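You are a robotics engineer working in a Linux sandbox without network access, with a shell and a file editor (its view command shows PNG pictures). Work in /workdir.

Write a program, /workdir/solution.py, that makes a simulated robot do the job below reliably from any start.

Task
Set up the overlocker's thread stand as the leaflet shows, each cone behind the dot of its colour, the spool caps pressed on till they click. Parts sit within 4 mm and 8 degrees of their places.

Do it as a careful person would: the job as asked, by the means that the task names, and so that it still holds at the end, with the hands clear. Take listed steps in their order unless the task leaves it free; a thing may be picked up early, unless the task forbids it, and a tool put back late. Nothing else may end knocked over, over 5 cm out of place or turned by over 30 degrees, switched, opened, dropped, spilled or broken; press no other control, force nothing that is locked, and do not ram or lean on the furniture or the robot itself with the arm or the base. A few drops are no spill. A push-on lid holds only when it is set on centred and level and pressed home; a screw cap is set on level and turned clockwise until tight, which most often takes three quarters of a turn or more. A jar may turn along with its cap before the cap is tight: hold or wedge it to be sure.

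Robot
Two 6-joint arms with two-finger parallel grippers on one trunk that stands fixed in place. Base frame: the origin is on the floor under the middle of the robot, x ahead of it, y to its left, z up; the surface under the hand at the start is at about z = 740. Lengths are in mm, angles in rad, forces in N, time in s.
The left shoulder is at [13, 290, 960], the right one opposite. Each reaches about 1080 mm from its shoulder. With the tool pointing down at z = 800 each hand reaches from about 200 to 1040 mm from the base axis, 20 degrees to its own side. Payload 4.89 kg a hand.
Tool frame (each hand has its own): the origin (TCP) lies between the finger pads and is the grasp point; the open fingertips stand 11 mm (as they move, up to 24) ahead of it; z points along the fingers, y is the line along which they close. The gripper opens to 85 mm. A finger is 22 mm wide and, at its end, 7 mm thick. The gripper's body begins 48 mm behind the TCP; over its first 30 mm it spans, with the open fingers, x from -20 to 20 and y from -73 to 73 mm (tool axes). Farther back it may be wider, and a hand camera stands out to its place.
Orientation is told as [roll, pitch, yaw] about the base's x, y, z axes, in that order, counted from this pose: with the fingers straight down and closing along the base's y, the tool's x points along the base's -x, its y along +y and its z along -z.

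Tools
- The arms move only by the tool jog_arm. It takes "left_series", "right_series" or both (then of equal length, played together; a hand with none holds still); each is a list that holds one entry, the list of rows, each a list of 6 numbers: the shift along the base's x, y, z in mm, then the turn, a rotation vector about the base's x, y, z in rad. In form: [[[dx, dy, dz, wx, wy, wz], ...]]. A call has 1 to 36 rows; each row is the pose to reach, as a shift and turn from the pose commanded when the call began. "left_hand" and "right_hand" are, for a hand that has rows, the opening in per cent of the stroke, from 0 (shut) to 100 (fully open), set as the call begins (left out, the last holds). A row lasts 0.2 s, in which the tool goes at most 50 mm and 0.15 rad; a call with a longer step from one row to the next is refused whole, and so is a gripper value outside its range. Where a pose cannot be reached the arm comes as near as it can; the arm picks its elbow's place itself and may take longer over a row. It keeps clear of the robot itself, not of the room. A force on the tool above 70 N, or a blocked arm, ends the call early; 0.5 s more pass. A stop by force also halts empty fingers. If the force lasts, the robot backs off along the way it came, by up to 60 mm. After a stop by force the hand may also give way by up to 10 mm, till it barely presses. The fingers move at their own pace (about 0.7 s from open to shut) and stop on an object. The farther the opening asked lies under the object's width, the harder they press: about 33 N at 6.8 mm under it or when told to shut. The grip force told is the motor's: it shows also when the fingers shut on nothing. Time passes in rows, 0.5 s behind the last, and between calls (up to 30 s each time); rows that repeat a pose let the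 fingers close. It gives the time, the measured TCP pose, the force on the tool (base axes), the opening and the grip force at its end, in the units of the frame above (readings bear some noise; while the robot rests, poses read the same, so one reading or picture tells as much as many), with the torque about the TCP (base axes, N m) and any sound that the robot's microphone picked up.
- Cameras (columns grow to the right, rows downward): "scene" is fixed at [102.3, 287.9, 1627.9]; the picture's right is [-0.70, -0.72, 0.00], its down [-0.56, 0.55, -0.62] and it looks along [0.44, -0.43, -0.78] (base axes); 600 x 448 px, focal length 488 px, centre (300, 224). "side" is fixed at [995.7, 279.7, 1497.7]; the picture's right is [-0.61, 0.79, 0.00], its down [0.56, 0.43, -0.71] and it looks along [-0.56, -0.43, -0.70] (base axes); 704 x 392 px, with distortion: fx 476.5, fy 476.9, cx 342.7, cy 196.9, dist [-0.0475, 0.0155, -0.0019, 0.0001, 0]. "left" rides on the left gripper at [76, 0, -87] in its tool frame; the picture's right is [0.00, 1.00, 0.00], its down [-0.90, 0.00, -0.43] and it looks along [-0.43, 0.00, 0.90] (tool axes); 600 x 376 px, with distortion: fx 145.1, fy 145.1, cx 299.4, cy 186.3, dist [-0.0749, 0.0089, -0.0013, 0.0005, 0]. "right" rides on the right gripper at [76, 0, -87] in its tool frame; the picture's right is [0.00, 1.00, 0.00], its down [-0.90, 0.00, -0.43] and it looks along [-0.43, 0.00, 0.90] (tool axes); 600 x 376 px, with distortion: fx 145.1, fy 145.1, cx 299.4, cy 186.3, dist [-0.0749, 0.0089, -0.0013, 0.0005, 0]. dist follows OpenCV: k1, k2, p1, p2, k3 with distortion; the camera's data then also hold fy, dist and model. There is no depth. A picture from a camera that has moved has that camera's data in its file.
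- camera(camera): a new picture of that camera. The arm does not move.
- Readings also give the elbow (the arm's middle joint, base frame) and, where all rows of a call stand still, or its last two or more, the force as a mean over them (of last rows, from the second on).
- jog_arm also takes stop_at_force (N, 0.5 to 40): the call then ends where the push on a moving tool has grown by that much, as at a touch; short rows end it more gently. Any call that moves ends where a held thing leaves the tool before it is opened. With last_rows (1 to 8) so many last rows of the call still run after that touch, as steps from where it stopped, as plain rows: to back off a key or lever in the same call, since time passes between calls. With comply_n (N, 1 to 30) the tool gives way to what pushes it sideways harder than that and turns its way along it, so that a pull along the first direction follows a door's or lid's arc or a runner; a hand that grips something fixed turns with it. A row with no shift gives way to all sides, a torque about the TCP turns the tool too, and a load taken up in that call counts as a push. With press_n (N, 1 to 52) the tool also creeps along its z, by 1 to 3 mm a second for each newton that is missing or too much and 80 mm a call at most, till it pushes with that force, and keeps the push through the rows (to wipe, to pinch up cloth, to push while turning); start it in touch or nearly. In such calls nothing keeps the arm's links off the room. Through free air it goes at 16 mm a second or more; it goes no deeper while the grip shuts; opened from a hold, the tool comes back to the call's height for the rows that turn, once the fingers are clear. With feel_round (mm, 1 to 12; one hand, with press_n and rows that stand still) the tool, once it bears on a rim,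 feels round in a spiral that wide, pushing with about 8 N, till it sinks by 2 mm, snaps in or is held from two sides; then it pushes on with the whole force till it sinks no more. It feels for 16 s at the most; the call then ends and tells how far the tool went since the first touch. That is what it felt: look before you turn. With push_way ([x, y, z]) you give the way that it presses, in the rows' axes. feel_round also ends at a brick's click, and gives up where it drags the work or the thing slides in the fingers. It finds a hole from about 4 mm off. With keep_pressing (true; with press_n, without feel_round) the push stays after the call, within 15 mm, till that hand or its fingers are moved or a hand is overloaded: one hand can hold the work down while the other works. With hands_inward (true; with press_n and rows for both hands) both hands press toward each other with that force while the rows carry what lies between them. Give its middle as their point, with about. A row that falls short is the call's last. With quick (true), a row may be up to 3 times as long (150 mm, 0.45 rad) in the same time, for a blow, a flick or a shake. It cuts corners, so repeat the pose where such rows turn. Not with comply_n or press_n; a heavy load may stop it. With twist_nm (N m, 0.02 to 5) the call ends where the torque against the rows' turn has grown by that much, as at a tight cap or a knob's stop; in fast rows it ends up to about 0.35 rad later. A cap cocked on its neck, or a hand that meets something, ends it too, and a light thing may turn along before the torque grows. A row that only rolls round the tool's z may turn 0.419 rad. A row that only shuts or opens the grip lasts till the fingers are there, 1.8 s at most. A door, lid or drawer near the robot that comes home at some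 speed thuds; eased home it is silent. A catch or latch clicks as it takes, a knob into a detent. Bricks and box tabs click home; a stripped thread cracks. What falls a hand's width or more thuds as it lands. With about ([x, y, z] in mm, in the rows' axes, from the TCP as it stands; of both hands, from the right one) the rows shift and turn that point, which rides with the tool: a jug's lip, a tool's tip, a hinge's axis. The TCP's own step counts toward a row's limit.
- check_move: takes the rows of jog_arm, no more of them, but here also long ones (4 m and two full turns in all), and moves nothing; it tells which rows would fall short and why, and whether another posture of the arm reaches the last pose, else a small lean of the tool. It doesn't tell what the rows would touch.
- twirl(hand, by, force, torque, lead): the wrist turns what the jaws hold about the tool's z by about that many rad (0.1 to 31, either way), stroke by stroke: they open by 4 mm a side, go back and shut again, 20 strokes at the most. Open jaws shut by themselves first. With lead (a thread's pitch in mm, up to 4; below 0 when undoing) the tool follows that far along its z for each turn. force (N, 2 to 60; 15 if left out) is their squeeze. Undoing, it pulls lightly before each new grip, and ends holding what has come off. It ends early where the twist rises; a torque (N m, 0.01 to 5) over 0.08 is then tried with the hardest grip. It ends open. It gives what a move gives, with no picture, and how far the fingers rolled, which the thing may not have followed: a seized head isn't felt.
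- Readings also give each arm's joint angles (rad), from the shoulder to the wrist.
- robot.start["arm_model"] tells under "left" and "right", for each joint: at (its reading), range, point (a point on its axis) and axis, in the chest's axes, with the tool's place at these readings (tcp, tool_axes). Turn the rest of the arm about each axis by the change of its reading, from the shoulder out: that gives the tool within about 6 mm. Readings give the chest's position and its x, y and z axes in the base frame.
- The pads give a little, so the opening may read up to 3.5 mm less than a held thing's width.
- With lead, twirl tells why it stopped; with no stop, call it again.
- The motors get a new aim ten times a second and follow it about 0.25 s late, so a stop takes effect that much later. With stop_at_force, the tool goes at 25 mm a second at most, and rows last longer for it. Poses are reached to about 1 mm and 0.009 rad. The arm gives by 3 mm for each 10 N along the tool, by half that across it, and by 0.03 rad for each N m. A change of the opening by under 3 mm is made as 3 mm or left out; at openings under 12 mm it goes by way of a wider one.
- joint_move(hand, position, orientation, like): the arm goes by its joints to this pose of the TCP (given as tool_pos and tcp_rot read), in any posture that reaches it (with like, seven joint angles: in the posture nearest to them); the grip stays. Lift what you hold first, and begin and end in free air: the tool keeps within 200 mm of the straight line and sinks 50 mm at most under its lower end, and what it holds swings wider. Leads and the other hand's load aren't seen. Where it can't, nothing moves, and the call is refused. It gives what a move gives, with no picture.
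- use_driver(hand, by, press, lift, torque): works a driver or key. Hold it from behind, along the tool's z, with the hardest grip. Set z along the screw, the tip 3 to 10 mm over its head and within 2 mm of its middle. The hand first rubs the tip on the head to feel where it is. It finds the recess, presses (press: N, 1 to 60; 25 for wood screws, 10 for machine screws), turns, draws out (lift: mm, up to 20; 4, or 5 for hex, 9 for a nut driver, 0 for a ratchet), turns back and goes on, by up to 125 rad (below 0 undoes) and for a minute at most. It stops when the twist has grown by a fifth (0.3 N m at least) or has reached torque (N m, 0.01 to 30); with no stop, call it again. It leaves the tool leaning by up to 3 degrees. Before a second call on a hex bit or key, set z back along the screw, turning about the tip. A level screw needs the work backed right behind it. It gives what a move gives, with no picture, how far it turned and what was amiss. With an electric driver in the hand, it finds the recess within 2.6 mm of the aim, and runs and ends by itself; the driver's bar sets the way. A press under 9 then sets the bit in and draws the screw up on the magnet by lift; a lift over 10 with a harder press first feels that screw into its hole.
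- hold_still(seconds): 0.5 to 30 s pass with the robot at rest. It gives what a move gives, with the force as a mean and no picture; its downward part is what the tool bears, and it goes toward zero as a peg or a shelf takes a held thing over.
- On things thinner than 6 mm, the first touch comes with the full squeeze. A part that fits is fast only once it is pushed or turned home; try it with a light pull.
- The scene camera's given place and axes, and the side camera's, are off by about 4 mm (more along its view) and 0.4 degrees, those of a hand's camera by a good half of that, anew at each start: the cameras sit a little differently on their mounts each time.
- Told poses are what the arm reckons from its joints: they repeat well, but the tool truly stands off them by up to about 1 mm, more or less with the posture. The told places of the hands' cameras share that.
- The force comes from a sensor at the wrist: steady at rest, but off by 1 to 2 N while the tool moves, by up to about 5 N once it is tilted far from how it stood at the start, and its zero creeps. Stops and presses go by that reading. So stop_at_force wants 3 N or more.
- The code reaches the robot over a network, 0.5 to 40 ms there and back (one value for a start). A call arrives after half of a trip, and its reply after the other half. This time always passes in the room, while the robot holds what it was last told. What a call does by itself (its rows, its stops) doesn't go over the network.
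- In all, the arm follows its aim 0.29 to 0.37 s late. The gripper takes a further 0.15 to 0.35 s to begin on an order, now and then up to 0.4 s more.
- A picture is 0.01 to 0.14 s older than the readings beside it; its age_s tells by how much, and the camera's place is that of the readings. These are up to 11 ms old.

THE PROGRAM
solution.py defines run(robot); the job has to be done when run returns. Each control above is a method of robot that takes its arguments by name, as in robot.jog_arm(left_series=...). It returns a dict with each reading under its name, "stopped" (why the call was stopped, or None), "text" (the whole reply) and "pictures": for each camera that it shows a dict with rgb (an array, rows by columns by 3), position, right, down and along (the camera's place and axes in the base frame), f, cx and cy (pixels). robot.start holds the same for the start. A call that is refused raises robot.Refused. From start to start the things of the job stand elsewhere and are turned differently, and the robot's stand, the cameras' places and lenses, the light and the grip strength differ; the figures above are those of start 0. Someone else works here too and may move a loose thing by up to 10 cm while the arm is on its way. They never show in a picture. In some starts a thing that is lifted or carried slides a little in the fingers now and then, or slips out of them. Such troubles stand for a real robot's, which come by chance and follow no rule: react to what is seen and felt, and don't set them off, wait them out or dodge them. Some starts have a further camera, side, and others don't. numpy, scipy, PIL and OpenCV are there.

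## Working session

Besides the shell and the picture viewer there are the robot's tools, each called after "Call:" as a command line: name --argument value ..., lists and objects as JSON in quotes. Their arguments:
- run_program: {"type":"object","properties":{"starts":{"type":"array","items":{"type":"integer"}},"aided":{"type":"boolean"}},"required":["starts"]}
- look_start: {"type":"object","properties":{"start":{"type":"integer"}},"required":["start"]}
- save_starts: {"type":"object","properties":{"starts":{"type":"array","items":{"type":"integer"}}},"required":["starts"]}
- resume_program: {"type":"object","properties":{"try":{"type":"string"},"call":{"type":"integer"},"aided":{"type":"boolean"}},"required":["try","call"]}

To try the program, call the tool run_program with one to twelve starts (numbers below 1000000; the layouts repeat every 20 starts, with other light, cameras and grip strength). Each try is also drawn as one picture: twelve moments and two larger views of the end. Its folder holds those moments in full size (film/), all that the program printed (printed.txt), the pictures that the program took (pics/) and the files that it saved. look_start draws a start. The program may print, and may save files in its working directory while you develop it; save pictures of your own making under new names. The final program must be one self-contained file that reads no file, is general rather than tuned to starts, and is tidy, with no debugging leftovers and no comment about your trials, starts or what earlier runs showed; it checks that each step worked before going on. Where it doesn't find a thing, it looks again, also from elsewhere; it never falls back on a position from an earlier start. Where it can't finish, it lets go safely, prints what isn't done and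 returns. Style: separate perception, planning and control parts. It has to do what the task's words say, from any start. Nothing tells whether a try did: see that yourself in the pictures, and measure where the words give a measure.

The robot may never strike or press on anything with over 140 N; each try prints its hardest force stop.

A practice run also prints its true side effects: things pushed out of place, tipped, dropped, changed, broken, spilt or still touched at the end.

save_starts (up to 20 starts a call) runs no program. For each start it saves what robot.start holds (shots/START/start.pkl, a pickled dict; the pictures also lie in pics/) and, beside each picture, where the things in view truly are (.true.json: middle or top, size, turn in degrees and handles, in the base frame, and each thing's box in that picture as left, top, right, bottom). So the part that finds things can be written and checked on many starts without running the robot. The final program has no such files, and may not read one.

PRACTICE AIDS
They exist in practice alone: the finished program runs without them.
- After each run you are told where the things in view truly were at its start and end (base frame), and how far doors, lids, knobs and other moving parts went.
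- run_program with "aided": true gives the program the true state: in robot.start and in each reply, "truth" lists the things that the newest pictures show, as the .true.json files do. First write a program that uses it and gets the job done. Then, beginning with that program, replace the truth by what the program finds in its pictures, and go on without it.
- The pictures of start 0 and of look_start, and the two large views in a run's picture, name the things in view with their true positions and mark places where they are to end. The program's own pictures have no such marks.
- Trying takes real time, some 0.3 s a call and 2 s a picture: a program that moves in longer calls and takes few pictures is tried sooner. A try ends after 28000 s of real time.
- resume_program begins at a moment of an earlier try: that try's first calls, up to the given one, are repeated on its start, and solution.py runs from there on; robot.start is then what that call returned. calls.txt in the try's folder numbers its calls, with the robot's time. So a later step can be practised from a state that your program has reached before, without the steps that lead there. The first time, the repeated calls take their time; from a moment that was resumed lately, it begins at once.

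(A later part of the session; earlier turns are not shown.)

```bash
cd /workdir && cat src/b_view.py
```

```text
# ======================================================================================
# Perception
# ======================================================================================

# A tint is (log(red / green), log(blue / green)) once the picture's white is 1.
# Colours: the direction of the tint, how far it may differ, and the least length of the tint.
HUES = {"blue": (1.8, 0.7, 0.11), "red": (0.0, 0.31, 0.17), "green": (-2.25, 0.65, 0.1),
        "yellow": (-1.22, 0.34, 0.17)}
# Other materials: the ranges of the brightness and of the tint.
MATERIALS = {
    "brown": ((0.15, 0.8), (0.11, 0.27), (-0.22, -0.04)),
    "dark": ((0.0, 0.49), (-0.1, 0.1), (-0.1, 0.1)),
    "grey": ((0.2, 0.85), (-0.14, 0.05), (-0.01, 0.14)),
    "metal": ((0.2, 2.0), (-0.1, 0.11), (-0.1, 0.1)),
    "pale": ((0.3, 2.0), (-0.15, 0.18), (-0.22, 0.15)),
    "white": ((0.5, 2.0), (-0.08, 0.1), (-0.1, 0.08)),
}


@dataclass(eq=False)
class Thing:
    shape: Shape
    pose: Pose
    score: float = 0.0
    setbacks: tuple = ()    # for each failure to pick it up, the tool's pose then, if any

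    @property
    def centre(self):
        return self.pose.apply(self.shape.middle)

    @property
    def top(self):
        return self.pose.apply(self.shape.height * Z)

    @property
    def tilt(self):
        return angle_between(self.pose.axis, Z)

    @property
    def plausible(self):
        return self.score > (0.26 if self.shape in RODS else 0.35)

    def skin(self):
        return self.pose.apply(self.shape.skin)

    def bulk(self):
        """Points on the thing and in its hollow."""
        return self.pose.apply(self.shape.bulk)

    def laid(self, angle, level):
        """The thing put on that level at that angle from upright; an upright rod keeps its top's place."""
        axis = self.pose.axis
        if angle:
            pose = resting(self.shape, angle, np.arctan2(axis[1], axis[0]), level)
            return Thing(self.shape, pose.shifted(self.centre * [1, 1, 0]))
        x, y, _ = self.top if self.shape in RODS else self.centre
        return Thing(self.shape, Pose([x, y, level], turn_between(axis, Z) @ self.pose.R))

    def distance(self, other):
        return float(np.linalg.norm(self.centre - other.centre))

    def gap_to(self, other):
        """How near the two come, seen from above."""
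        return float(cKDTree(self.skin()[:, :2]).query(other.skin()[::5, :2])[0].min())

    def overlaps(self, other):
        """Whether a good part of one lies within the other, which two real things cannot do."""
        if self.distance(other) > self.shape.radius + other.shape.radius:
            return False
        share = 0.25 if self.shape is other.shape else 0.5
        return any(a.shape.encloses(a.pose.local(b.pose.apply(b.shape.skin[::7]))).mean() > share
                   for a, b in ((self, other), (other, self)))


def white_of(rgb):
    """The colour of white things: the less reddish half of the picture's bright pixels."""
    pixels = rgb[::4, ::4].reshape(-1, 3) + 1
    pixels = pixels[pixels.max(1) <= max(250, np.percentile(pixels.max(1), 50))]
    pixels = pixels[pixels.sum(1) >= np.percentile(pixels.sum(1), 65)]
    warmth = pixels[:, 0] / pixels[:, 2]
    return np.median(pixels[warmth <= np.median(warmth)], axis=0)


def sample(image, pixels):
    """The image's values at an array of (column, row) places; zero outside of it, and 1 for a full byte."""
    flat = pixels.reshape(-1, 2).astype(np.float32)
    padded = np.pad(flat, ((0, 1000 - len(flat) % 1000), (0, 0))).reshape(-1, 1000, 2)
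    values = cv2.remap(image, padded, None, cv2.INTER_LINEAR).reshape(-1, *image.shape[2:])[:len(flat)]
    values = values.reshape(pixels.shape[:-1] + image.shape[2:])
    return values / np.float32(255) if image.dtype == np.uint8 else values


def as_bytes(shares):
    return np.uint8(255 * shares)


class View:
    """One picture of a hand camera, with the camera's pose and the hand that is in the way."""

    def __init__(self, picture, tool, gap, mount=Pose()):
        axes = np.array([picture["right"], picture["down"], picture["along"]], float).T
        self.told = Pose(picture["position"], Rotation.from_matrix(axes).as_matrix())
        self.camera = self.told * mount
        self.tool, self.hand = tool, hand_blocks(gap)
        self.focal = np.float32([picture["f"], picture.get("fy", picture["f"])])
        self.middle = np.float32([picture["cx"], picture["cy"]])
        self.distortion = [float(k) for k in picture.get("dist", np.zeros(5))]
        rgb = np.asarray(picture["rgb"], np.float32)
        balanced = rgb / white_of(rgb)
        image = np.where(rgb > 249, balanced.max(2, keepdims=True), balanced)   # burnt out is not tinted
        self._prepare_edges(image)
        self._prepare_materials(image)
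        self._prepare_clear_area()

    def _prepare_edges(self, image):
        """Maps the colour gradient, and its doubled direction faded out where it is weak."""
        smooth = cv2.GaussianBlur(image, (0, 0), 0.6)
        dx = cv2.Scharr(smooth, cv2.CV_32F, 1, 0) / 32
        dy = cv2.Scharr(smooth, cv2.CV_32F, 0, 1) / 32
        self.gradient = dx, dy
        self.level = smooth.mean(2) + 0.1
        xx, yy, xy = ((a * b).sum(2) / self.level ** 2 for a, b in ((dx, dx), (dy, dy), (dx, dy)))
        self.noise = 0.03 + float(np.median(np.sqrt(xx + yy)))
        self.direction = np.dstack([xx - yy, 2 * xy]) / (xx + yy + self.noise ** 2)[..., None]
        self.kept = np.full(self.level.shape, 255, np.uint8)    # where edges are not rubbed out

    def _prepare_materials(self, image):
        smooth = cv2.GaussianBlur(image, (0, 0), 0.8)
        logs = np.log(smooth + 0.03)
        self.tint = logs[..., ::2] - logs[..., 1:2]
        features = np.dstack([smooth.mean(2), self.tint])
        self.maps = {name: cv2.inRange(features, *np.transpose(ranges)) for name, ranges in MATERIALS.items()}
        hue, strength = np.arctan2(self.tint[..., 1], self.tint[..., 0]), np.linalg.norm(self.tint, axis=2)
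        for colour, (usual, leeway, least) in HUES.items():
            self.maps[colour] = as_bytes((np.abs(hue - usual) < leeway) & (strength > least))
        self.maps["coloured"] = np.max([self.maps[colour] for colour in COLOURS], axis=0)
        self.maps["steel"] = self.maps["metal"] | (self.maps["brown"] & 178)    # it may mirror the mat
        self.maps["edge"] = as_bytes(np.linalg.norm(self.direction, axis=2) ** 2)

    def _prepare_clear_area(self):
        self.clear = np.zeros(self.level.shape, np.uint8)
        self.clear[3:-3, 3:-3] = 255
        self.framed = self.clear.copy()
        for block in self.hand:
            pixels = self.project(self.tool.apply(np.r_[block.corners, block.creases[0]]))
            cv2.fillConvexPoly(self.clear, cv2.convexHull(pixels.round().astype(np.int32)), 0)
        self.clear = cv2.erode(self.clear, np.ones((5, 5), np.uint8))

    def without(self, things):
        """The same view with the edges of those things rubbed out."""
        view = copy.copy(self)
        view.kept = self.kept.copy()
        for thing in things:
            points, normals = self.outline(thing, [other for other in things if other is not thing])
            pixels, along = self.project(points), 3 * normals[:, ::-1] * [-1, 1]
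            strokes = np.stack([pixels - along, pixels + along], 1)
            cv2.polylines(view.kept, strokes.round().astype(np.int32), False, 0, 2)
        view.direction = self.direction * (view.kept[..., None] > 0)
        view.maps = {**self.maps, "edge": self.maps["edge"] & view.kept}
        return view

    def project(self, points):
        inside = self.camera.local(points).astype(np.float32)
        depth = np.maximum(inside[..., 2], 1)
        x, y = inside[..., 0] / depth, inside[..., 1] / depth
        k1, k2, p1, p2, k3 = self.distortion
        r2 = np.minimum(x * x + y * y, 9)
        radial = 1 + r2 * (k1 + r2 * (k2 + r2 * k3))
        return np.stack([x * radial + 2 * p1 * x * y + p2 * (r2 + 2 * x * x),
                         y * radial + 2 * p2 * x * y + p1 * (r2 + 2 * y * y)],
                        -1) * self.focal + self.middle

    def sees(self, points, things):
        """Which points are in the picture and hidden neither by the hand nor by the things."""
        pixels = self.project(points)
        seen = sample(self.framed, pixels) > 0.99
        rays = self.camera.p - points
        lengths = np.linalg.norm(rays, axis=1, keepdims=True)
        rays = rays / lengths
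        beside_hand = sample(self.clear, pixels) > 0.99
        beyond_hand = self.tool.local(points)[:, 2] > 30
        seen &= beside_hand | ~beyond_hand
        steps = np.r_[1:30:1.5, 30:210:3.0]
        trails = points[:, None] + np.minimum(steps, lengths - 30)[..., None] * rays[:, None]
        for thing in things:
            offsets = thing.centre - points
            along = np.maximum(np.einsum("ij,ij->i", offsets, rays), 0)
            test = seen & (np.einsum("ij,ij->i", offsets, offsets) - along ** 2 < thing.shape.radius ** 2)
            if test.any():
                seen[test] = ~thing.shape.contains(thing.pose.local(trails[test])).any(1)
        test = seen & ~beside_hand
        for block in self.hand if test.any() else ():
            seen[test] &= ~block.contains(self.tool.local(trails[test]), margin=1.0).any(1)
        return seen

    def outline(self, thing, others):
        """The thing's visible edge points, and the edges' normals there in the picture."""
        points, ways = thing.shape.edges(thing.pose.local(self.camera.p))
        points, ways = thing.pose.apply(points), ways @ thing.pose.R.T
        seen = self.sees(points, [thing, *others])
        points, ways = points[seen], ways[seen]
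        along = unit(self.project(points + ways) - self.project(points - ways))
        return points, along[:, ::-1] * [-1, 1]

    def faces(self, thing, others):
        """Points on the thing's visible faces, and their materials."""
        points, normals, materials = thing.shape.patches
        points, normals = thing.pose.apply(points), normals @ thing.pose.R.T
        seen = (unit(self.camera.p - points) * normals).sum(1) > 0.25
        seen[seen] = self.sees(points[seen], [thing, *others])
        return points[seen], materials[seen]

    def match(self, points, normals, reach):
        """How far along each normal the picture's edge lies, in pixels, and how distinct it is."""
        offsets = np.arange(-reach - 0.25, reach + 0.3, 0.25)
        pixels = self.project(points)[:, None] + offsets[:, None] * normals[:, None]
        across = sum(sample(d, pixels) * normals[:, None, i, None] for i, d in enumerate(self.gradient))
        strength = np.linalg.norm(across, axis=2)
        strength = cv2.GaussianBlur(strength, (5, 1), 1.5) / sample(self.level, pixels).mean(1)[:, None]
        before, here, after = strength[:, :-2], strength[:, 1:-1], strength[:, 2:]
        merit = (here >= before) * (here > after) * np.sqrt(here) * np.exp(-(offsets[1:-1] / reach) ** 2)
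        best = np.arange(len(points)), merit.argmax(1)
        bend = np.minimum(before[best] - 2 * here[best] + after[best], -1e-9)
        found = offsets[1:-1][best[1]] + 0.25 * np.clip((before - after)[best] / (2 * bend), -1, 1)
        return found, (merit[best] > 0) * here[best] ** 2 / (here[best] ** 2 + (2 * self.noise) ** 2)

    def slopes(self, points, normals):
        """How many pixels along its normal each point moves per mm along the base's axes."""
        moves = self.project(points[:, None] + np.eye(3)) - self.project(points[:, None] - np.eye(3))
        return (moves * normals[:, None]).sum(2) / 2


def rate(thing, views, others=(), shifts=np.zeros((1, 3))):
    """How well the pictures show the thing, from 0 to 1, for each of some small shifts of it."""
    edges, weight, colours = [], 1e-9, {}
    for view in views:
        points, normals = view.outline(thing, others)
        doubled = np.c_[normals[:, 0] ** 2 - normals[:, 1] ** 2, 2 * normals.prod(1)]
        pixels = view.project(shifts[:, None] + points)
        edges.append((sample(view.direction, pixels) * doubled).sum(2))
        weight += (0.4 + 0.6 * sample(view.kept, pixels)).sum(1)
        points, materials = view.faces(thing, others)
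        for name in set(materials):
            pixels = view.project(shifts[:, None] + points[materials == name])
            colours.setdefault(name, []).append(sample(view.maps[name], pixels))
    edges = np.hstack(edges)
    if edges.shape[1] < 15 or not colours:
        return np.zeros(len(shifts))
    shares = [(np.hstack(hits).sum(1) + 0.5) / (np.hstack(hits).shape[1] + 1) for hits in colours.values()]
    return edges.sum(1).clip(0) / weight * np.prod(shares, axis=0) ** (0.5 / len(shares))


def robust_step(slopes, misses, weights, state, spread, scale=2.0):
    """The least-squares change of the state that edge misses ask for; those beyond the scale count less.

    The state is the deviation from what was expected, the spread that expectation's sigma.
    """
    step = np.zeros(len(state))
    for _ in range(5):
        trust = weights / (1 + ((misses - slopes @ step) / scale) ** 2) ** 2
        stiffness = slopes.T @ (trust[:, None] * slopes) + np.diag(spread ** -2.0)
        step = np.linalg.solve(stiffness, slopes.T @ (trust * misses) - state / spread ** 2)
        scale = max(0.7, 0.6 * scale)
    return step


def nudged(pose, change, pivot, axes):
    """The pose shifted and turned about the pivot by six numbers that count along the axes."""
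    rotation = turn(axes @ change[3:])
    return Pose(pivot + rotation @ (pose.p - pivot) + axes @ change[:3], rotation @ pose.R)


def lever_slopes(slopes, points, pivot, axes):
    return np.c_[slopes @ axes, np.cross(points - pivot, slopes) @ axes]


def refine(thing, views, spread, others=(), axes=np.eye(3), pivot=None, reaches=(4, 3, 2, 1.5, 1.5)):
    """The thing with its edges laid on the pictures' edges.

    The spread tells how freely it may shift along the axes and turn about them.
    """
    pivot = thing.centre if pivot is None else pivot
    state, fitted = np.zeros(6), thing
    for reach in reaches:
        rows = []
        for view in views:
            points, normals = view.outline(fitted, others)
            if len(points):
                slopes = lever_slopes(view.slopes(points, normals), points, pivot + axes @ state[:3], axes)
                rows.append((slopes, *view.match(points, normals, reach)))
        if not rows:
            break
        state += robust_step(*stacked(rows), state, np.array(spread, float))
        fitted = Thing(thing.shape, nudged(thing.pose, state, pivot, axes))
    return Thing(thing.shape, fitted.pose, float(rate(fitted, views, others)[0]))


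def sighted(thing, view):
    """The thing as that view alone shows it, up to some 25 mm from where it is thought to be."""
    shifts = np.array(list(itertools.product(*[np.arange(-24, 25, 2)] * 2, (-8, 0, 8))))
    leading = shifts[np.argsort(-rate(thing, [view], (), shifts))[:5]]
    return max((refine(Thing(thing.shape, thing.pose.shifted(shift)), [view], (5, 5, 5, 0.005, 0.005, 0.05))
                for shift in leading), key=lambda fit: fit.score)


def calibrate(base, views):
    """Fits the base and the camera's mount to views from several sides; gives both.

    The first rounds make the views agree on where each shows the base, the later ones go by its edges.
    """
    spread = np.array([10, 10, 10, 0.004, 0.004, 0.1, 2, 2, 2, 0.004, 0.004, 0.004])
    sightings = [view.camera.inverse() * sighted(base, view).pose for view in views]
    state, fitted, mount = np.zeros(12), base, Pose()
    for reach in (0, 0, 3, 2, 1.5, 1.5, 1.5):
        rows = []
        for view, sighting in zip(views, sightings):
            view.camera = view.told * mount
            points, normals = view.outline(fitted, ())
            slopes = view.slopes(points, normals)
            shown = view.project((view.camera * sighting * fitted.pose.inverse()).apply(points))
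            rough = ((shown - view.project(points)) * normals).sum(1), np.ones(len(points))
            rows.append((np.c_[lever_slopes(slopes, points, fitted.centre, np.eye(3)),
                               -lever_slopes(slopes, points, view.camera.p, view.camera.R)],
                         *(view.match(points, normals, reach) if reach else rough)))
        state += robust_step(*stacked(rows), state, spread, 2 if reach else 30)
        fitted = Thing(base.shape, nudged(base.pose, state[:6], base.centre, np.eye(3)))
        mount = Pose(state[6:9], turn(state[9:]))
    fitted.score = min(float(rate(fitted, [view])[0]) for view in views)
    return fitted, mount


def probes_of(shape, stance):
    """Points of the shape that show from above in that stance, by the map they should show on."""
    eye = stance.local(stance.apply(shape.middle) + [20, 30, 500])
    points, normals, materials = shape.patches
    upper = normals @ stance.R[2] > (-0.1 if shape in RODS and stance.axis[2] > 0.9 else 0.3)
    groups = {name: points[upper & (materials == name)] for name in set(materials[upper])}
    groups["edge"] = shape.edges(eye)[0]
    probes = {}
    for name, points in groups.items():
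        trails = points[:, None] + np.arange(1, 40, 2.0)[:, None] * unit(eye - points)[:, None]
        points = points[~shape.contains(trails).any(1)]
        if len(points):
            probes[name] = stance.apply(points[::1 + len(points) // 30])
    return probes


def likely_poses(shape, views, stances, middle, reach, step, count):
    """A quick sweep over a grid for the poses that colours and edges suggest, a few at each place."""
    border = int(2 * shape.radius / step) + 2
    columns, rows = (np.broadcast_to(reach, 2) / step).astype(int)
    xs = middle[0] + step * np.arange(-columns - border, columns + border + 1)
    ys = middle[1] + step * np.arange(-rows - border, rows + border + 1)

    @functools.lru_cache(maxsize=None)
    def layer(name, height):
        points = np.stack(np.meshgrid(xs, ys, [height], indexing="ij"), -1)[:, :, 0]
        shown = sum(sample(np.dstack([view.maps[name] & view.clear, view.clear]), view.project(points))
                    for view in views)
        return (shown[..., 0] + 0.03) / (shown[..., 1] + 0.1)

    found = []
    for index, stance in enumerate(stances):
        promise = 1.0
        for name, points in probes_of(shape, stance).items():
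            cells = np.round(points / step).astype(int) + [border, border, 0]
            promise = promise * sum(layer(name, k * step)[i:i + 2 * columns + 1, j:j + 2 * rows + 1]
                                    for i, j, k in cells) / len(cells)
        i, j = np.nonzero(promise >= cv2.dilate(promise, np.ones((7, 7))))
        peaks = np.c_[promise[i, j], np.full(len(i), index), xs[i + border], ys[j + border]]
        found.append(peaks[np.argsort(-peaks[:, 0])[:count]])
    found = np.concatenate(found)
    poses, taken = [], collections.Counter()
    for _, index, x, y in found[np.argsort(-found[:, 0], kind="stable")]:
        pose = stances[int(index)].shifted([x, y, 0])
        place = (*pose.apply(shape.middle)[:2] // 40, round(2 * pose.axis[2]))
        taken[place] += 1
        if taken[place] <= 7:
            poses.append(pose)
            if len(poses) == count:
                break
    return poses


def search(shape, views, stances, middle, reach, others=(), step=3.0, count=100):
    """Rough matches of the shape in any of the stances within reach of the middle, best first."""
    shifts = np.array(list(itertools.product(*[step * np.arange(-2, 2.1, 2 / 3)] * 2, [0])))
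    found = []
    for pose in likely_poses(shape, views, stances, middle, reach, step, count):
        thing = Thing(shape, pose)
        if not any(thing.overlaps(other) for other in others):
            scores = rate(thing, views, others, shifts)
            found.append(Thing(shape, pose.shifted(shifts[scores.argmax()]), scores.max()))
    return sorted(found, key=lambda thing: -thing.score)
```

```bash
cd /workdir && cat src/c_scene.py
```

```text
TABLE_LEVEL = 740
SURE, PLAUSIBLE = 0.5, 0.36                 # ratings
LEVEL = (4, 4, 0.7, 0.002, 0.002, 0.05)     # the spread of a thing that stands on a known level
FREE = (5, 5, 4, 0.15, 0.15, 0.1)           # of one that may lean or lie
PIVOTING = (1, 1, 1, 0.05, 0.05, 0.03)      # of one that is held at one point
PERCHED = (1, 1, 3, 0.05, 0.05, 0.02)       # and of one that sits on a rod


def all_round(count):
    return np.arange(count) * 2 * np.pi / count


def best_distinct(candidates, polish, count, threshold):
    """Polishes the leading candidates and keeps the best that are different things."""
    leading = []
    for candidate in candidates:
        if len(leading) < 2 * count + 6 and not any(
                candidate.distance(other) < 8 and angle_between(candidate.pose.axis, other.pose.axis) < 0.3
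                for other in leading):
            leading.append(candidate)
    kept = []
    for thing in sorted(map(polish, leading), key=lambda thing: -thing.score):
        if thing.score > threshold and not any(thing.overlaps(other) for other in kept):
            kept.append(thing)
    return kept[:count]


def cut_short(thing, views, others):
    """The match, rated down if it is a lying rod that is only a piece of some longer edge."""
    if thing.shape not in RODS or abs(thing.pose.axis[2]) > 0.9:
        return thing
    along = 0.6 * thing.shape.height * thing.pose.axis
    beyond = rate(thing, views, others, np.array([along, -along])).max()
    return Thing(thing.shape, thing.pose, thing.score - 2 * max(0, beyond - 0.6 * thing.score))


def find_base(view, middle, reach):
    stances = [resting(BASE, 0, yaw, TABLE_LEVEL + MAT_THICKNESS) for yaw in all_round(120)]
    found = best_distinct(search(BASE, [view], stances, middle, reach, step=4),
                          lambda base: refine(base, [view], (5, 5, 5, 0.002, 0.002, 0.05)), 1, SURE)
    return found[0] if found else None


def find_pushed(thing, views, riders):
    """The pose of a base or rack that was pushed along with the things on it, or None."""
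    def polish(candidate):
        motion = candidate.pose * thing.pose.inverse()
        return refine(candidate, views, LEVEL, [Thing(rider.shape, motion * rider.pose) for rider in riders])

    stances = [resting(thing.shape, 0, thing.pose.yaw + swing, thing.pose.p[2])
               for swing in np.arange(-0.8, 0.8, 0.05)]
    found = best_distinct(search(thing.shape, views, stances, thing.pose.p[:2], 160, step=4), polish, 1, SURE)
    return found[0].pose if found else None


def read_dots(base, views):
    """The colours of the base's dots, in the order of its slots."""
    dots = base.pose.apply([ring(3, BASE_HEIGHT, 8)[0] + [DOT_X, y, 0] for y in SLOTS])
    tints = sum(sample(view.tint * (view.clear[..., None] > 0), view.project(dots)).sum(1) for view in views)
    hues = np.arctan2(tints[:, 1], tints[:, 0])
    return max(itertools.permutations(COLOURS),
               key=lambda order: sum(np.cos(hue - HUES[colour][0]) for hue, colour in zip(hues, order)))


def end_for_end(rod):
    return Thing(rod.shape, Pose(rod.top, rod.pose.R @ turn(np.pi * X)), rod.score)


def tip_first(spindle, views, others):
    """A fallen spindle, taken so that its tip is the darker end."""
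    shade = []
    for rod in (spindle, end_for_end(spindle)):
        points = rod.pose.apply(line(86 * Z, 94 * Z, 2)[0])
        levels = np.concatenate([sample(view.level, view.project(points))[view.sees(points, others)]
                                 for view in views])
        shade.append(levels.mean() if len(levels) > 3 else np.nan)
    return end_for_end(spindle) if shade[1] < 0.85 * shade[0] else spindle


def in_hole(rod, foot, wide, views, others):
    """Measures a rod whose foot is in a hole; in a wide one it may lean against the rim."""
    straight = turn_between(rod.pose.axis, Z) @ rod.pose.R
    start = rod.laid(0, foot[2]) if rod.pose.axis[2] > 0.99 else Thing(rod.shape, Pose(foot, straight))
    upright = refine(start, views, LEVEL, others)
    if upright.score > 0.65 or not wide:
        return upright
    poses = [Pose(foot, turn(0.19 * turn(way * Z) @ X) @ straight) for way in all_round(12)]
    leaning = max((refine(Thing(rod.shape, pose), views, PIVOTING, others, pivot=foot, reaches=(5, 3, 2))
                   for pose in poses), key=lambda fit: fit.score)
    clearly = leaning.score > max(upright.score + 0.1, PLAUSIBLE) and leaning.pose.axis[2] < 0.99
    return leaning if clearly else upright


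class Scene:
    """What is known to be on the table."""

    def __init__(self, base):
        self.base, self.mat, self.rack = base, None, None
        self.level = base.pose.p[2]             # the top of the mat
        self.home = base.pose.p.copy()
        self.leaflet_x = self.home[0] + 115     # the leaflet leans back from no nearer than this
        self.loose = []
        self.fitted = []                        # (shape, pose on the base)
        self.phantoms = []                      # matches that turned out to be nothing

    def stand(self, pose=None):
        """The base and the parts fitted on it."""
        pose = pose or self.base.pose
        return [Thing(self.base.shape, pose), *[Thing(shape, pose * seat) for shape, seat in self.fitted]]

    def things(self, but=None):
        return [thing for thing in (*self.stand(), self.rack, *self.loose) if thing not in (None, but)]

    @property
    def table(self):
        return self.level - MAT_THICKNESS

    def levels(self):
        return self.level, self.table, self.level + BASE_HEIGHT

    def ground(self, points):
        """The height of the table, mat, rack or base under each point."""
        heights = np.full(len(points), self.table if self.mat else self.level)
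        for thing in filter(None, (self.mat, self.rack, self.base)):
            over = np.all(np.abs(thing.pose.local(points)[:, :2]) < thing.shape.high[:2], axis=1)
            heights[over] = thing.pose.p[2] + thing.shape.height
        return heights

    def settle(self, thing, views, others, seats=()):
        """Measures a loose thing; it is taken to rest squarely unless it clearly leans on something."""
        shape = thing.shape
        if shape in RODS and thing.pose.axis[2] > 0.96:
            for hole in (*seats, *self.rack_holes()):
                if np.linalg.norm((hole.p - thing.pose.p)[:2]) < 7:
                    return in_hole(thing, hole.p, hole not in seats, views, others)
            if thing.pose.axis[2] > 0.99:
                return refine(thing.laid(0, self.ground(thing.pose.p[None])[0]), views, LEVEL, others)
        free = self.out_of_base(refine(thing, views, FREE, others))
        free.score -= 0.15 * (not self.leans(free, others))
        angle, skin = free.tilt, free.skin()
        rest = min((0, *shape.handling.rests) if shape.handling else (0,), key=lambda rest: abs(rest - angle))
        if abs(rest - angle) > 0.35:
            return free
        levels = [*np.unique(self.ground(skin)), *[seat.p[2] for seat in seats if rest == 0]]
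        level = min(levels, key=lambda z: abs(z - skin[:, 2].min()))
        square = self.out_of_base(refine(free.laid(rest, level), views, LEVEL, others, reaches=(3, 2, 1.5)))
        return square if square.score > free.score - 0.04 else free

    def out_of_base(self, thing):
        """The match shifted out of the base's flank or, if it lies deep within the base, rated down."""
        points = self.base.pose.local(thing.skin())
        sunk = points[np.all(np.abs(points) < BASE.high - 5 * Z, axis=1)]
        if len(sunk) == 0:
            return thing
        ways = np.array([X, -X, Y, -Y])
        depths = np.abs(ways) @ BASE.high - (sunk @ ways.T).min(0)
        if depths.min() > 6:
            return Thing(thing.shape, thing.pose, thing.score - 0.3)
        shift = depths.min() * self.base.pose.R @ ways[depths.argmin()]
        return Thing(thing.shape, thing.pose.shifted(shift), thing.score)

    def leans(self, thing, others):
        """Whether the thing lies across an edge or against another thing, and is not sunk in the ground."""
        skin = thing.skin()[::3]
        heights = skin[:, 2] - self.ground(skin)
        if thing.pose.axis[2] < 0.98 and (heights < -2.5).mean() > 0.08:
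            return False
        if np.ptp(skin[:, 2] - heights) > 5 and heights.min() < 3:
            return True
        return any(other.shape.encloses(other.pose.local(skin - drop * Z)).any()
                   for other in others if other not in (self.base, self.rack) for drop in (0, 3))

    def find(self, shape, views, stances, count, step=3.0):
        """Up to so many things of that shape that are not known yet."""
        others = self.things()
        candidates = search(shape, views, stances, self.home[:2] - [60, 0], (240, 620), others, step)
        return best_distinct(candidates, lambda thing: self.settle(thing, views, others), count,
                             0.42 if shape.round else PLAUSIBLE)

    def standing(self, shape, yaws=(0,)):
        return [resting(shape, 0, yaw, self.level) for yaw in yaws]

    def find_rack(self, views):
        """Finds the rack and the rods in it; tells whether it did."""
        self.rack, self.loose = None, []
        for self.rack in self.find(RACK, views, self.standing(RACK, all_round(90)[:45]), 1, step=4):
            self.loose = self.rods_in_rack(views)
        return self.rack is not None

    def find_mat(self, views):
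        stances = [resting(MAT, 0, yaw, self.table) for yaw in np.arange(-0.2, 0.21, 0.02)]
        fits = [refine(match, views, (4, 4, 0.1, 0.0002, 0.0002, 0.02), self.things())
                for match in search(MAT, views, stances, self.home[:2], 150, step=4, count=6)]
        self.mat = max(fits, key=lambda mat: mat.score)
        self.leaflet_x = self.mat.skin()[:, 0].max() + 20

    def take_stock(self, views):
        """Finds the rack, the mat and the parts that stand on it or half off its edge."""
        self.find_rack(views)
        self.find_mat(views)
        for shape in CONES.values():
            self.loose += self.find(shape, views, self.standing(shape), 1)
        self.loose += self.find(GUIDE, views, self.standing(GUIDE, all_round(120)), 1)
        for shape in (HOLDER, CAP):
            astride = [resting(shape, 0.33, yaw, self.table) for yaw in all_round(4)]
            beside = resting(shape, 0, 0, self.table)
            self.loose += self.find(shape, views, [*self.standing(shape), *astride, beside], 4)

    def rods_in_rack(self, views):
        others = self.things()
        pairs = [[refine(Thing(shape, hole), views, (1, 1, 0.7, 0.002, 0.002, 0.01), others, reaches=(2, 1.5))
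                  for shape in RODS] for hole in self.rack_holes()]
        tallest = max(pairs, key=lambda pair: pair[1].score - pair[0].score)
        return [pair[1] if pair is tallest else pair[0] for pair in pairs]

    def rack_holes(self):
        return [self.rack.pose * Pose((0, y, 0)) for y in RACK_HOLES] if self.rack else []

    def postures(self, shape):
        """The ways in which a part may have come to rest, over the origin."""
        angles = [(0, yaw) for yaw in all_round(1 if shape.round else 120)]
        for angle in shape.handling.rests:
            angles += [(angle, yaw) for yaw in all_round(1 if angle == np.pi else int(24 + shape.radius))]
        stances = [resting(shape, angle, yaw, level) for angle, yaw in angles for level in self.levels()]
        if shape in RODS:
            stances += [resting(shape, np.pi / 2 + slope, yaw, self.level)
                        for slope in (-0.6, -0.4, -0.2, 0.2, 0.4, 0.6) for yaw in all_round(72)]
        return stances

    def perches(self, seats):
        """Poses in the seats, part way down to them and on top of the stand's rods."""
        tops = [thing.top for thing in self.stand() if thing.shape in RODS]
        return [*seats, *[seat.shifted(height * Z) for seat in seats for height in (12, 24)],
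                *[Pose(top - depth * Z, self.base.pose.R) for top in tops for depth in (0, 7)]]

    def judge(self, match, views, bare, others, seats):
        """The match settled, and rated by the bare views, which lack the edges of the known things."""
        thing = cut_short(self.settle(match, bare, others, seats), bare, others)
        if thing.shape is CAP and any(np.linalg.norm(thing.pose.p - seat.p) < 8 for seat in seats):
            fit = refine(thing, views, PERCHED, others)     # a cap shares its outline with its cone's rim
            return Thing(CAP, fit.pose, (fit.score + thing.score) / 2)
        return thing

    def find_strays(self, shape, views, middle, reach, seats):
        """The best matches for a part that may stand, lie, lean or sit in any of the seats."""
        others = self.things()
        bare = [view.without([self.mat, *others]) for view in views]
        near, far = np.clip([middle[0] - reach[0], middle[0] + reach[0]], *self.mat.pose.p[0] + [-200, 215])
        found = search(shape, bare, self.postures(shape), ((near + far) / 2, middle[1]),
                       ((far - near) / 2, reach[1]), others, count=320)
        if shape in RODS:
            found += [self.settle(Thing(shape, hole), bare, others, seats)
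                      for hole in (*seats, *self.rack_holes())]
        else:
            found += [refine(Thing(shape, perch), bare, PERCHED, others) for perch in self.perches(seats)]
        found.sort(key=lambda thing: -thing.score)

        def polish(match):
            thing = self.judge(match, views, bare, others, seats)
            thing.score -= 0.15 * sum(map(thing.overlaps, self.phantoms))
            return thing

        return [thing for thing in best_distinct(found, polish, 4, 0.15)
                if not any(map(thing.overlaps, self.loose))]

    def examine(self, part, views, seats):
        """The part in the posture that close views from several sides agree on best."""
        shape, others = part.shape, self.things(but=part)
        bare = [view.without([self.mat, *others]) for view in views]
        rotations = [part.pose.R, part.pose.R @ turn(np.pi * (Z if shape is GUIDE else X))]
        if shape not in (SPINDLE, MAST, GUIDE):
            rotations += [turn(yaw * Z) @ turn(angle * Y) for angle in (0, 0.5, *shape.handling.rests)
                          for yaw in all_round(12 if 0 < angle < np.pi else 1)]
        waist = shape.handling.waist * Z
        fits = [refine(Thing(shape, Pose(part.pose.apply(waist) - rotation @ waist, rotation)),
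                       bare, FREE, others, reaches=(5, 3, 2)) for rotation in rotations]
        fits.sort(key=lambda thing: -thing.score)
        best = max((self.judge(fit, views, bare, others, seats) for fit in (part, *fits[:8])),
                   key=lambda thing: thing.score)
        return tip_first(best, bare, others) if shape is SPINDLE and abs(best.pose.axis[2]) < 0.9 else best

    def follow_base(self, views, load=None):
        """Measures the base anew; tells whether it was found about where it was."""
        others = [*self.things()[1:], *filter(None, [load])]
        base = refine(self.base, views, (2, 2, 0.3, 0.001, 0.001, 0.01), others)
        if base.score < PLAUSIBLE or base.distance(self.base) > 4:
            return False
        self.base = base
        return True

    def find_pushed_base(self, views):
        pose = find_pushed(self.base, views, self.stand()[1:])
        self.base.pose = pose or self.base.pose
        return pose is not None

    def find_pushed_rack(self, views):
        rods = [thing for thing in self.loose
                if any(np.linalg.norm(thing.pose.p - hole.p) < 6 for hole in self.rack_holes())]
        pose = self.rack and find_pushed(self.rack, views, rods)
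        if pose:
            motion = pose * self.rack.pose.inverse()
            for thing in (self.rack, *rods):
                thing.pose = motion * thing.pose


def measure_load(view, load, others):
    """The held part as the picture shows it; it may have slid down, which does not show on a rod."""
    shape = load.shape
    slides = np.zeros(1) if shape in RODS else np.arange(-2, shape.height - shape.handling.lowest)
    scores = rate(load, [view], others, -slides[:, None] * Z) - 0.005 * np.abs(slides)
    slid = Thing(shape, load.pose.shifted(-slides[scores.argmax()] * Z))
    closing = view.tool.R[:, 1]
    across = unit(np.cross(closing, Z))
    pitch = 0.005 if angle_between(view.tool.axis, -Z) < 0.5 else 0.03
    fitted = refine(slid, [view], (0.4, 0.15, 1.5, 0.002, pitch, 0.002), others,
                    np.c_[across, closing, np.cross(across, closing)], view.tool.apply(12 * Z), (3, 2, 1.5))
    return fitted if fitted.score > 0.3 else load
```

```bash
cd /workdir && cat src/d_plan.py
```

```text
# ======================================================================================
# Planning
# ======================================================================================

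MAX_TILT = 1.1      # of the tool from straight down
LAST_DROP = 2.5     # a part may be let go that high over the mat
HOVER = 20          # between a part and the top of what it goes on or in
CRAMPED = 320       # an arm is cramped with its wrist nearer than this to its upright axis


def cheapest_first(options):
    """The items of (cost, item) pairs in the order of their costs, without those of infinite cost."""
    return [item for cost, item in sorted(options, key=lambda option: option[0]) if cost < np.inf]


class Terrain:
    """The height of whatever stands on the table, as seen from above."""
    CELL = 2.0

    def __init__(self, scene, things, floor):
        self.corner = scene.home[:2] - [600, 900]
        self.floor, self.scene = floor, scene
        self.tops = np.zeros((550, 900), np.float32)
        if scene.mat:
            outline = np.int32(self._cells(scene.mat.skin()))[::-1].T
            cv2.fillConvexPoly(self.tops, cv2.convexHull(outline), float(scene.level))
        for thing in things:
            points = thing.bulk()
            np.maximum.at(self.tops, self._cells(points), points[:, 2])
        self._widened = {}

    def _cells(self, points):
        cells = np.round((points[:, :2] - self.corner) / self.CELL).astype(int)
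        return tuple(np.clip(cells, 0, np.array(self.tops.shape) - 1).T)

    def widened(self, margin):
        if margin not in self._widened:
            disc = cv2.getStructuringElement(cv2.MORPH_ELLIPSE, (2 * round(margin / self.CELL) + 1,) * 2)
            self._widened[margin] = cv2.dilate(self.tops, disc)
        return self._widened[margin]

    def depth(self, points, margin):
        """How far the points must rise to pass over everything within the margin round them."""
        return float((np.maximum(self.widened(margin)[self._cells(points)], self.floor) - points[:, 2]).max())

    def share_blocked(self, points, margin):
        return float((self.widened(margin)[self._cells(points)] > points[:, 2]).mean())

    def depth_in_leaflet(self, points):
        """The same for the space where the leaflet may stand."""
        behind = points[:, 0] - self.scene.leaflet_x
        near = (behind > 0) & (np.abs(points[:, 1] - self.scene.home[1]) < 400)
        tops = self.scene.level + np.minimum(3.5 * behind[near], 265)
        return float((tops - points[near, 2]).max(initial=-1000))

    def clearing(self, points, margin):
        return max(self.depth(points, margin), self.depth_in_leaflet(points))


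class Workspace:
    """Rules of thumb for where one arm moves with ease."""

    def __init__(self, root, side):
        self.root, self.side = np.array(root, float), side

    def bearing(self, pose):
        return float(np.arctan2(pose.p[1] - self.root[1], pose.p[0] - self.root[0]))

    def swing_and_yaw(self, pose):
        """The tool's lean and its yaw, the yaw counted so that the wrist never winds up."""
        swing = turn_between(-Z, pose.axis)
        yaw = Pose(R=swing.T @ pose.R @ DOWN).yaw
        return Pose().turn_to(Pose(R=swing)), self.bearing(pose) + wrap(yaw - self.bearing(pose))

    def wrist(self, pose):
        """The wrist's direction and distance from the arm's upright axis, and its height over the root."""
        wrist = pose.p - 242 * pose.axis - self.root
        outward = unit(wrist * [1, 1, 0])
        return outward, wrist @ outward, wrist[2]

    def strain(self, pose):
        """Zero where the arm is at ease, over 1 where it is stretched, cramped or wound too far."""
        outward, radius, height = self.wrist(pose)
        link = unit(np.cross(np.cross(Z, outward), -pose.axis))
        reach = np.linalg.norm(np.sqrt(max(radius ** 2 - 134 ** 2, 0)) * outward + height * Z - 100 * link)
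        wound = abs(self.swing_and_yaw(pose)[1] - self.bearing(pose))
        return max(0, (reach - 780) / 35, (CRAMPED - radius) / 70, (wound - 2.3) / 0.4)

    def between(self, start, end, step=25, turn_step=0.12):
        """Poses from the start to the end, both included, that cramp the arm no more than these two."""
        (swing0, yaw0), (swing1, yaw1) = self.swing_and_yaw(start), self.swing_and_yaw(end)
        turning = np.linalg.norm(swing1 - swing0) + abs(yaw1 - yaw0)
        count = int(max(np.linalg.norm(end.p - start.p) / step, turning / turn_step)) + 1
        least = min(CRAMPED, self.wrist(start)[1], self.wrist(end)[1])

        def pose_at(share):
            swing, yaw = swing0 + share * (swing1 - swing0), yaw0 + share * (yaw1 - yaw0)
            pose = Pose(start.p + share * (end.p - start.p), turn(swing) @ turn(yaw * Z) @ DOWN)
            outward, radius, _ = self.wrist(pose)
            return pose.shifted(max(0, least - radius) * outward)

        return [pose_at(share) for share in np.linspace(0, 1, count + 1)]

    def route(self, start, end, body, terrain, laden):
        """A path that clears the terrain with the body's points; with a load, no higher than needed."""
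        straight = self.between(start, end, 8, 0.045)
        gone = np.array([np.linalg.norm((pose.p - start.p)[:2]) for pose in straight])
        best, clearance = None, 18 if laden else 10     # a load may slide down in the fingers
        for bow in (0, -45, 45, -90) if laden and gone[-1] > 150 else (0,):
            bows = bow * np.minimum(1, np.minimum(gone, gone[-1] - gone) / 90)
            poses = [pose.shifted(aside * X) for pose, aside in zip(straight, bows)]
            need = [pose.p[2] + clearance + terrain.clearing(pose.apply(body), 9) for pose in poses]
            need = maximum_filter1d(need, 9)    # the arm cuts corners
            need = np.minimum(np.maximum.accumulate(need), np.maximum.accumulate(need[::-1])[::-1])
            heights = np.maximum(need, min(start.p[2], end.p[2]) if laden else [pose.p[2] for pose in poses])
            poses = [pose.at_height(z) for pose, z in zip(poses, heights)]
            cost = (heights.mean() + 0.2 * abs(bow) + 100 * max(map(self.strain, poses[::3]))
                    + max(0, terrain.scene.home[0] - 160 - min(pose.p[0] for pose in poses)))
            if best is None or cost < best[0]:
                best = cost, poses
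        poses = best[1]
        return [poses[0], *poses[:-1:2 if laden else 3], poses[-1], poses[-1], end]

    def viewpoints(self, point, offset, yaw, tilt, terrain, gap):
        """Tool poses that have the point at that offset from the camera, nearest to the wish first."""
        options = []
        for swerve, lean in itertools.product(wrap(all_round(12)), (0, -0.3, 0.3)):
            rotation = turn((yaw + swerve) * Z) @ turn(-(tilt + lean) * Y) @ DOWN
            pose = Pose(point - rotation @ (CAMERA + offset), rotation)
            lift = max(0, 12 + terrain.clearing(pose.apply(hand_skin(gap)), 10))
            pose = pose.shifted(lift * Z)
            if self.strain(pose) < 1:
                options.append((abs(swerve) + 3 * abs(lean) + lift / 60 + 2 * self.strain(pose), pose))
        return cheapest_first(options)


@dataclass(eq=False)
class Grip:
    """A way to hold a part: the tool's pose in the part's frame, but for a spin about its axis."""
    pose: Pose
    width: float
    opening: float
    lean: float = 0         # of the tool against the part's axis
    from_above: bool = False
    give: float = 3.5       # the jaws may shut that much farther than the width


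def grips_for(shape, angle):
    """The grips square to the axis that may suit a part which is at that angle from upright."""
    rules = shape.handling
    for lean, side in itertools.product(np.pi / 16 * np.arange(-15, 17), rules.sides):
        rotation, spin = turn(-lean * Y) @ DOWN, Pose(R=turn(side * Z))
        way, sin, cos = rotation[:, 2], np.sin(lean), np.cos(lean)
        if abs(lean) < MAX_TILT:
            beyond = 12 * abs(sin)
            if angle > 1:
                beyond = min(beyond, rules.width / 2 - 1.2 - 11 * cos)
            tips = np.array([np.sign(lean) * beyond, 0, rules.lowest + 11 * abs(sin)])
            yield Grip(spin * Pose(tips - fingertip_depth(rules.width) * way, rotation),
                       rules.width, rules.width + rules.spare, lean, from_above=True)
        elif rules.rests:
            for beyond, across in ((6, 0), (4, 0), (4, 3 * np.sign(lean))):
                tips = rules.waist * Z + min(beyond, rules.girth / 2 - 1.2) * way + across * np.cross(way, Y)
                yield Grip(spin * Pose(tips - fingertip_depth(rules.girth) * way, rotation),
                           rules.girth, rules.girth + 20, lean)


def tip_clearance(shape, grip, angle):
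    """How high the fingertips are over the ground when the part rests at that angle, leaning to the tool."""
    up = np.array([-np.sign(grip.lean) * np.sin(angle), 0, np.cos(angle)])
    corners = grip.pose.apply([(x, 0, fingertip_depth(grip.width)) for x in (-11, 11)])
    return (corners @ up).min() - (shape.skin @ up).min()


def turning_grips(shape, angle, end):
    """The grips that can turn a part from one angle against upright to another, the least tilted first."""
    options = []
    for grip in grips_for(shape, angle):
        tilt = max(abs(angle - abs(grip.lean)) * (angle > 0.5), abs(end - abs(grip.lean)))
        if tilt < MAX_TILT and tip_clearance(shape, grip, end) > -LAST_DROP:
            if angle < 1 or tip_clearance(shape, grip, angle) > 0.8:
                options.append((tilt, grip))
    return cheapest_first(options)


def ends_for(shape, angle):
    """The angles at which a part that is now at that angle may be set down, the most useful first."""
    rules = shape.handling
    return (*rules.rights, *[rest for rest in rules.rests if rest < min(3, angle + 0.7)])


def goes_straight(part):
    """Whether the part's pose in the jaws would be sure enough to take it to its seat in one go."""
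    return part.tilt < 0.1 or (part.shape in RODS and (part.tilt < 0.28 or abs(part.tilt - np.pi / 2) < 0.02))


def pinches_for(part):
    """Tool poses that have some stretch of the part between the pads, with its width and a cost."""
    shape, skin = part.shape, part.skin()
    sizes = shape.high - shape.low
    length, lengthwise = sizes.max(), part.pose.R[:, sizes.argmax() if sizes.max() > 60 else 2]
    stations = np.linspace(-1, 1, 9) * (length / 2 - 10) if length > 80 else (0, -5, 5, -10, 10)
    tilts = (0, -0.4, 0.4, -0.75, 0.75, -1.05, 1.05)
    for station, yaw, tilt in itertools.product(stations, all_round(24), tilts):
        rotation = turn(yaw * Z) @ turn(tilt * Y) @ DOWN
        frame = Pose(part.centre + station * (lengthwise if length > 80 else rotation[:, 0]), rotation)
        skew = np.arcsin(min(1, abs(lengthwise @ frame.R[:, 1])))
        skew = skew if length > 80 else min(skew, np.pi / 2 - skew)
        between = frame.local(skin)
        between = between[np.abs(between[:, 0]) < 12]
        if len(between) == 0 or (length > 60 and skew > 0.2):
            continue
        (_, left, near), (_, right, far) = between.min(0), between.max(0)
        width = round(right - left)
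        cost = 2 * abs(tilt) + 4 * abs(station) / length + width / 25 + 3 * skew
        for short in (0, 5, 10) if width < 73 else ():
            tips = (near + far) / 2 + min(8, (far - near) / 2) - short
            yield frame * Pose((0, (left + right) / 2, tips - fingertip_depth(width))), width, cost + short


@dataclass
class Plan:
    """Where a part is picked and where it is let go, as tool poses in the part's frame."""
    grip: Grip
    pick: Pose
    place: Pose
    spot: Pose = None   # where it is set down on the mat, if it does not go to its seat


class Planner:
    """Chooses grips for one part that the arm reaches and that keep the hand clear of everything."""

    def __init__(self, scene, workspace, reaches, part):
        self.scene, self.workspace, self.reaches = scene, workspace, reaches
        self.part, self.shape, self.angle = part, part.shape, part.tilt
        others = scene.things(but=part)
        self.elsewhere = Terrain(scene, others, scene.table)
        # What the part rests on is no higher than its underside, however that was measured.
        underside = part.skin()[:, 2].min()
        self.around = Terrain(scene, others, min(scene.table, underside))
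        self.around.tops[np.abs(self.around.tops - underside) < 3] = underside
        self._picks = {}

    def cost(self, tool, grip, terrain, rise):
        """How awkward the tool's pose is; infinite if it will not do."""
        tilt, roll = angle_between(tool.axis, -Z), abs(tool.R[2, 1])
        if tilt > MAX_TILT or roll > 0.45:
            return np.inf
        strain = max(self.workspace.strain(tool), self.workspace.strain(tool.shifted(rise * Z)))
        skin = tool.apply(np.r_[hand_skin(grip.width), hand_skin(grip.opening)])
        if strain >= 1 or terrain.depth(skin, 2) >= 0:
            return np.inf
        crowding = sum(terrain.depth(skin, margin) > 0 for margin in (4, 8, 14))
        wish = -self.workspace.side * np.pi / 2 + wrap(2 * self.scene.base.pose.yaw) / 2
        swerve = abs(wrap(self.workspace.swing_and_yaw(tool)[1] - wish))
        near_leaflet = max(0, terrain.depth_in_leaflet(skin)) / 15
        return 2 * tilt + 6 * roll + crowding + 2 * strain + swerve + near_leaflet

    def holds(self, pose, grip, terrain, rise=60):
        """The ways to hold the part in that pose with that grip, the best first."""
        holds = [Pose(R=turn(spin * Z)) * grip.pose for spin in all_round(self.shape.handling.symmetry)]
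        return cheapest_first((self.cost(pose * hold, grip, terrain, rise), hold) for hold in holds)

    def reachable(self, pose, holds, rise=60):
        return next((hold for hold in holds[:4] if self.reaches(pose * hold, rise)), None)

    def is_untried(self, hold):
        tool = self.part.pose * hold
        return all(np.linalg.norm(tool.turn_to(failed)) + np.linalg.norm(tool.p - failed.p) / 40 > 0.45
                   for failed in self.part.setbacks if failed)

    def pick(self, grip):
        """The best way to take hold of the part with that grip, or None."""
        if grip not in self._picks:
            holds = filter(self.is_untried, self.holds(self.part.pose, grip, self.around))
            self._picks[grip] = self.reachable(self.part.pose, list(holds))
        return self._picks[grip]

    def to_seat(self, seat, rise):
        """A plan that takes the part to its seat in one go, or None."""
        if not goes_straight(self.part):
            return None
        grips = [grip for grip in turning_grips(self.shape, self.angle, 0) if grip.from_above]
        unturned = grips[:5] if self.shape is MAST else []  # it goes in as it stood in the rack, if it can
        for grip, leeway in (*zip(unturned, itertools.repeat(0.8)), *zip(grips, itertools.repeat(np.inf))):
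            holds = self.holds(seat, grip, self.elsewhere, rise)
            pick = holds and self.pick(grip)
            if pick:
                picking = self.part.pose * pick
                holds = [hold for hold in holds if np.linalg.norm(picking.turn_to(seat * hold)) < leeway]
                if place := self.reachable(seat, holds, rise):
                    return Plan(grip, pick, place)
        return None

    def to_mat(self, near):
        """A plan that sets the part down on a free spot, as nearly upright as may be, or None."""
        rules = self.shape.handling
        for end in ends_for(self.shape, self.angle):
            for grip in turning_grips(self.shape, self.angle, end):
                landing = self.pick(grip) and self.landing(grip, end, near)
                if landing:
                    return Plan(grip, self.pick(grip), *landing)
        rests = sorted((*rules.rights[:1], *rules.rests), key=lambda rest: abs(rest - self.angle))
        for grip in self.pinches()[:12]:
            if self.reaches(self.part.pose * grip.pose, 60):
                for end in (*rests[:2], self.angle):
                    landing = self.landing(grip, end, near)
                    if landing:
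                        return Plan(grip, grip.pose, *landing)
        return None

    def pinches(self):
        """Makeshift grips for a part that is hemmed in, the best first."""
        part, options = self.part, []
        for tool, width, cost in pinches_for(part):
            for spare in (14, 7, 4):
                opening = width + spare
                hand = np.r_[hand_skin(width), hand_skin(opening)]
                lift = max(0, 1 + self.around.depth(tool.apply(hand), 2))
                raised = tool.shifted(lift * Z)
                if lift < 8 and self.pads_cover(raised, width) and self.passes_part(raised, opening):
                    grip = Grip(part.pose.inverse() * raised, width, opening, give=0.6 * width)
                    options.append((cost + lift / 3 + self.cost(raised, grip, self.around, 60), grip))
                    break
        return [grip for grip in cheapest_first(options) if self.is_untried(grip.pose)]

    def pads_cover(self, tool, width):
        """Whether the pads reach as far as where the part is that wide."""
        x, y, z = tool.local(self.part.skin()).T
        covered = (np.abs(x) < 11) & (z < fingertip_depth(width) - 1)
        return covered.any() and np.ptp(y[covered]) > 0.94 * width

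    def passes_part(self, tool, opening):
        """Whether the open hand comes down to that pose without touching the part."""
        trail = tool.apply(hand_skin(opening)) + np.arange(0, 60, 3)[:, None, None] * Z
        return not self.shape.contains(self.part.pose.local(trail)).any()

    def slide(self, way):
        """How far the part should slide that way to lie freest, and what share of it that frees."""
        shape, terrain = self.shape, self.around
        inset = (shape.skin[::3] - shape.middle) * (1 - 6 / (shape.high - shape.low))
        core = self.part.pose.apply(shape.middle + inset)
        gains = {0: 0}
        for length in range(30, 220, 10):
            moved = core + length * way
            off_table = np.any(np.abs(self.scene.mat.pose.local(moved.mean(0))[:2]) > (190, 420))
            if off_table or terrain.share_blocked(moved, 0) > terrain.share_blocked(core, 0) + 0.03:
                break
            gains[length] = terrain.share_blocked(core, 22) - terrain.share_blocked(moved, 22)
        return max(gains.items(), key=lambda item: min(item[1], 0.7))

    def shove(self):
        """Where the shut fingers start to push the part into the open, and by what shift; or None."""
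        skin, fist, options = self.part.skin(), Grip(Pose(), 0, 0), []
        for heading in self.scene.base.pose.yaw + all_round(16):
            way, across = turn(heading * Z)[:, :2].T
            length, gain = self.slide(way)
            if gain < 0.05:
                continue
            rear = skin[skin @ way < (skin @ way).min() + 3].mean(0)
            for aside, side, tilt in itertools.product((0, -10, 10), (-1, 1), (0, -0.4, 0.4)):
                rotation = turn((heading + side * np.pi / 2) * Z) @ turn(tilt * Y) @ DOWN
                tips = rear - 18 * way + aside * across
                tips[2] = skin[:, 2].min() + 2.5 + 11 * abs(np.sin(tilt))
                tool = Pose(tips - fingertip_depth(0) * rotation[:, 2], rotation)
                cost = max(self.cost(tool.shifted(gone * way), fist, self.around, 60)
                           for gone in range(0, length + 11, 10))
                if cost < np.inf and self.passes_part(tool, 0):
                    cost += length / 50 + abs(aside) / 10 - 8 * gain
                    options.append((cost, (tool, (length + 9) * way)))
        return next(((tool, shift) for tool, shift in cheapest_first(options)[:12]
                     if self.reaches(tool, 60) and self.reaches(tool.shifted(shift), 60)), None)

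    def landing(self, grip, angle, near):
        """A hold and a pose in which the part can be set down on a free piece of the mat, or None."""
        shape, terrain = self.shape, self.elsewhere
        grid = itertools.product(range(-110, 111, 20), range(-350, 351, 20), [0])
        spots = self.scene.mat.pose.apply(list(grid))
        spots[:, 2] = self.scene.level

        def awkwardness(spot):
            crowding = sum(terrain.depth(spot[None] + Z, margin) > 0 for margin in (30, 40, 56, 76))
            strain = self.workspace.strain(Pose(spot + 60 * Z, DOWN))
            return 150 * crowding + np.linalg.norm(spot - near) + 300 * strain

        onward = [other for end in (0, *ends_for(shape, angle)) if end < angle - 0.7
                  for other in turning_grips(shape, angle, end)]
        tried = []
        for spot in sorted(spots, key=awkwardness):
            if len(tried) == 10 or any(np.linalg.norm(spot - other) < 35 for other in tried):
                continue
            tried.append(spot)
            for yaw in np.pi + all_round(8) if shape is not GUIDE else (0, -0.8, 0.8, 1.57):
                pose = resting(shape, angle, yaw, spot[2]).shifted(spot * [1, 1, 0])
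                skin = pose.apply(shape.skin)
                if terrain.depth(skin + Z, 10) > 0 or self.scene.ground(skin).min() < spot[2] - 4:
                    continue
                if angle > 1 and not any(self.holds(pose, other, terrain) for other in onward):
                    continue
                hold = self.reachable(pose, self.holds(pose.shifted(LAST_DROP * Z), grip, terrain))
                if hold:
                    return hold, pose
        return None
```

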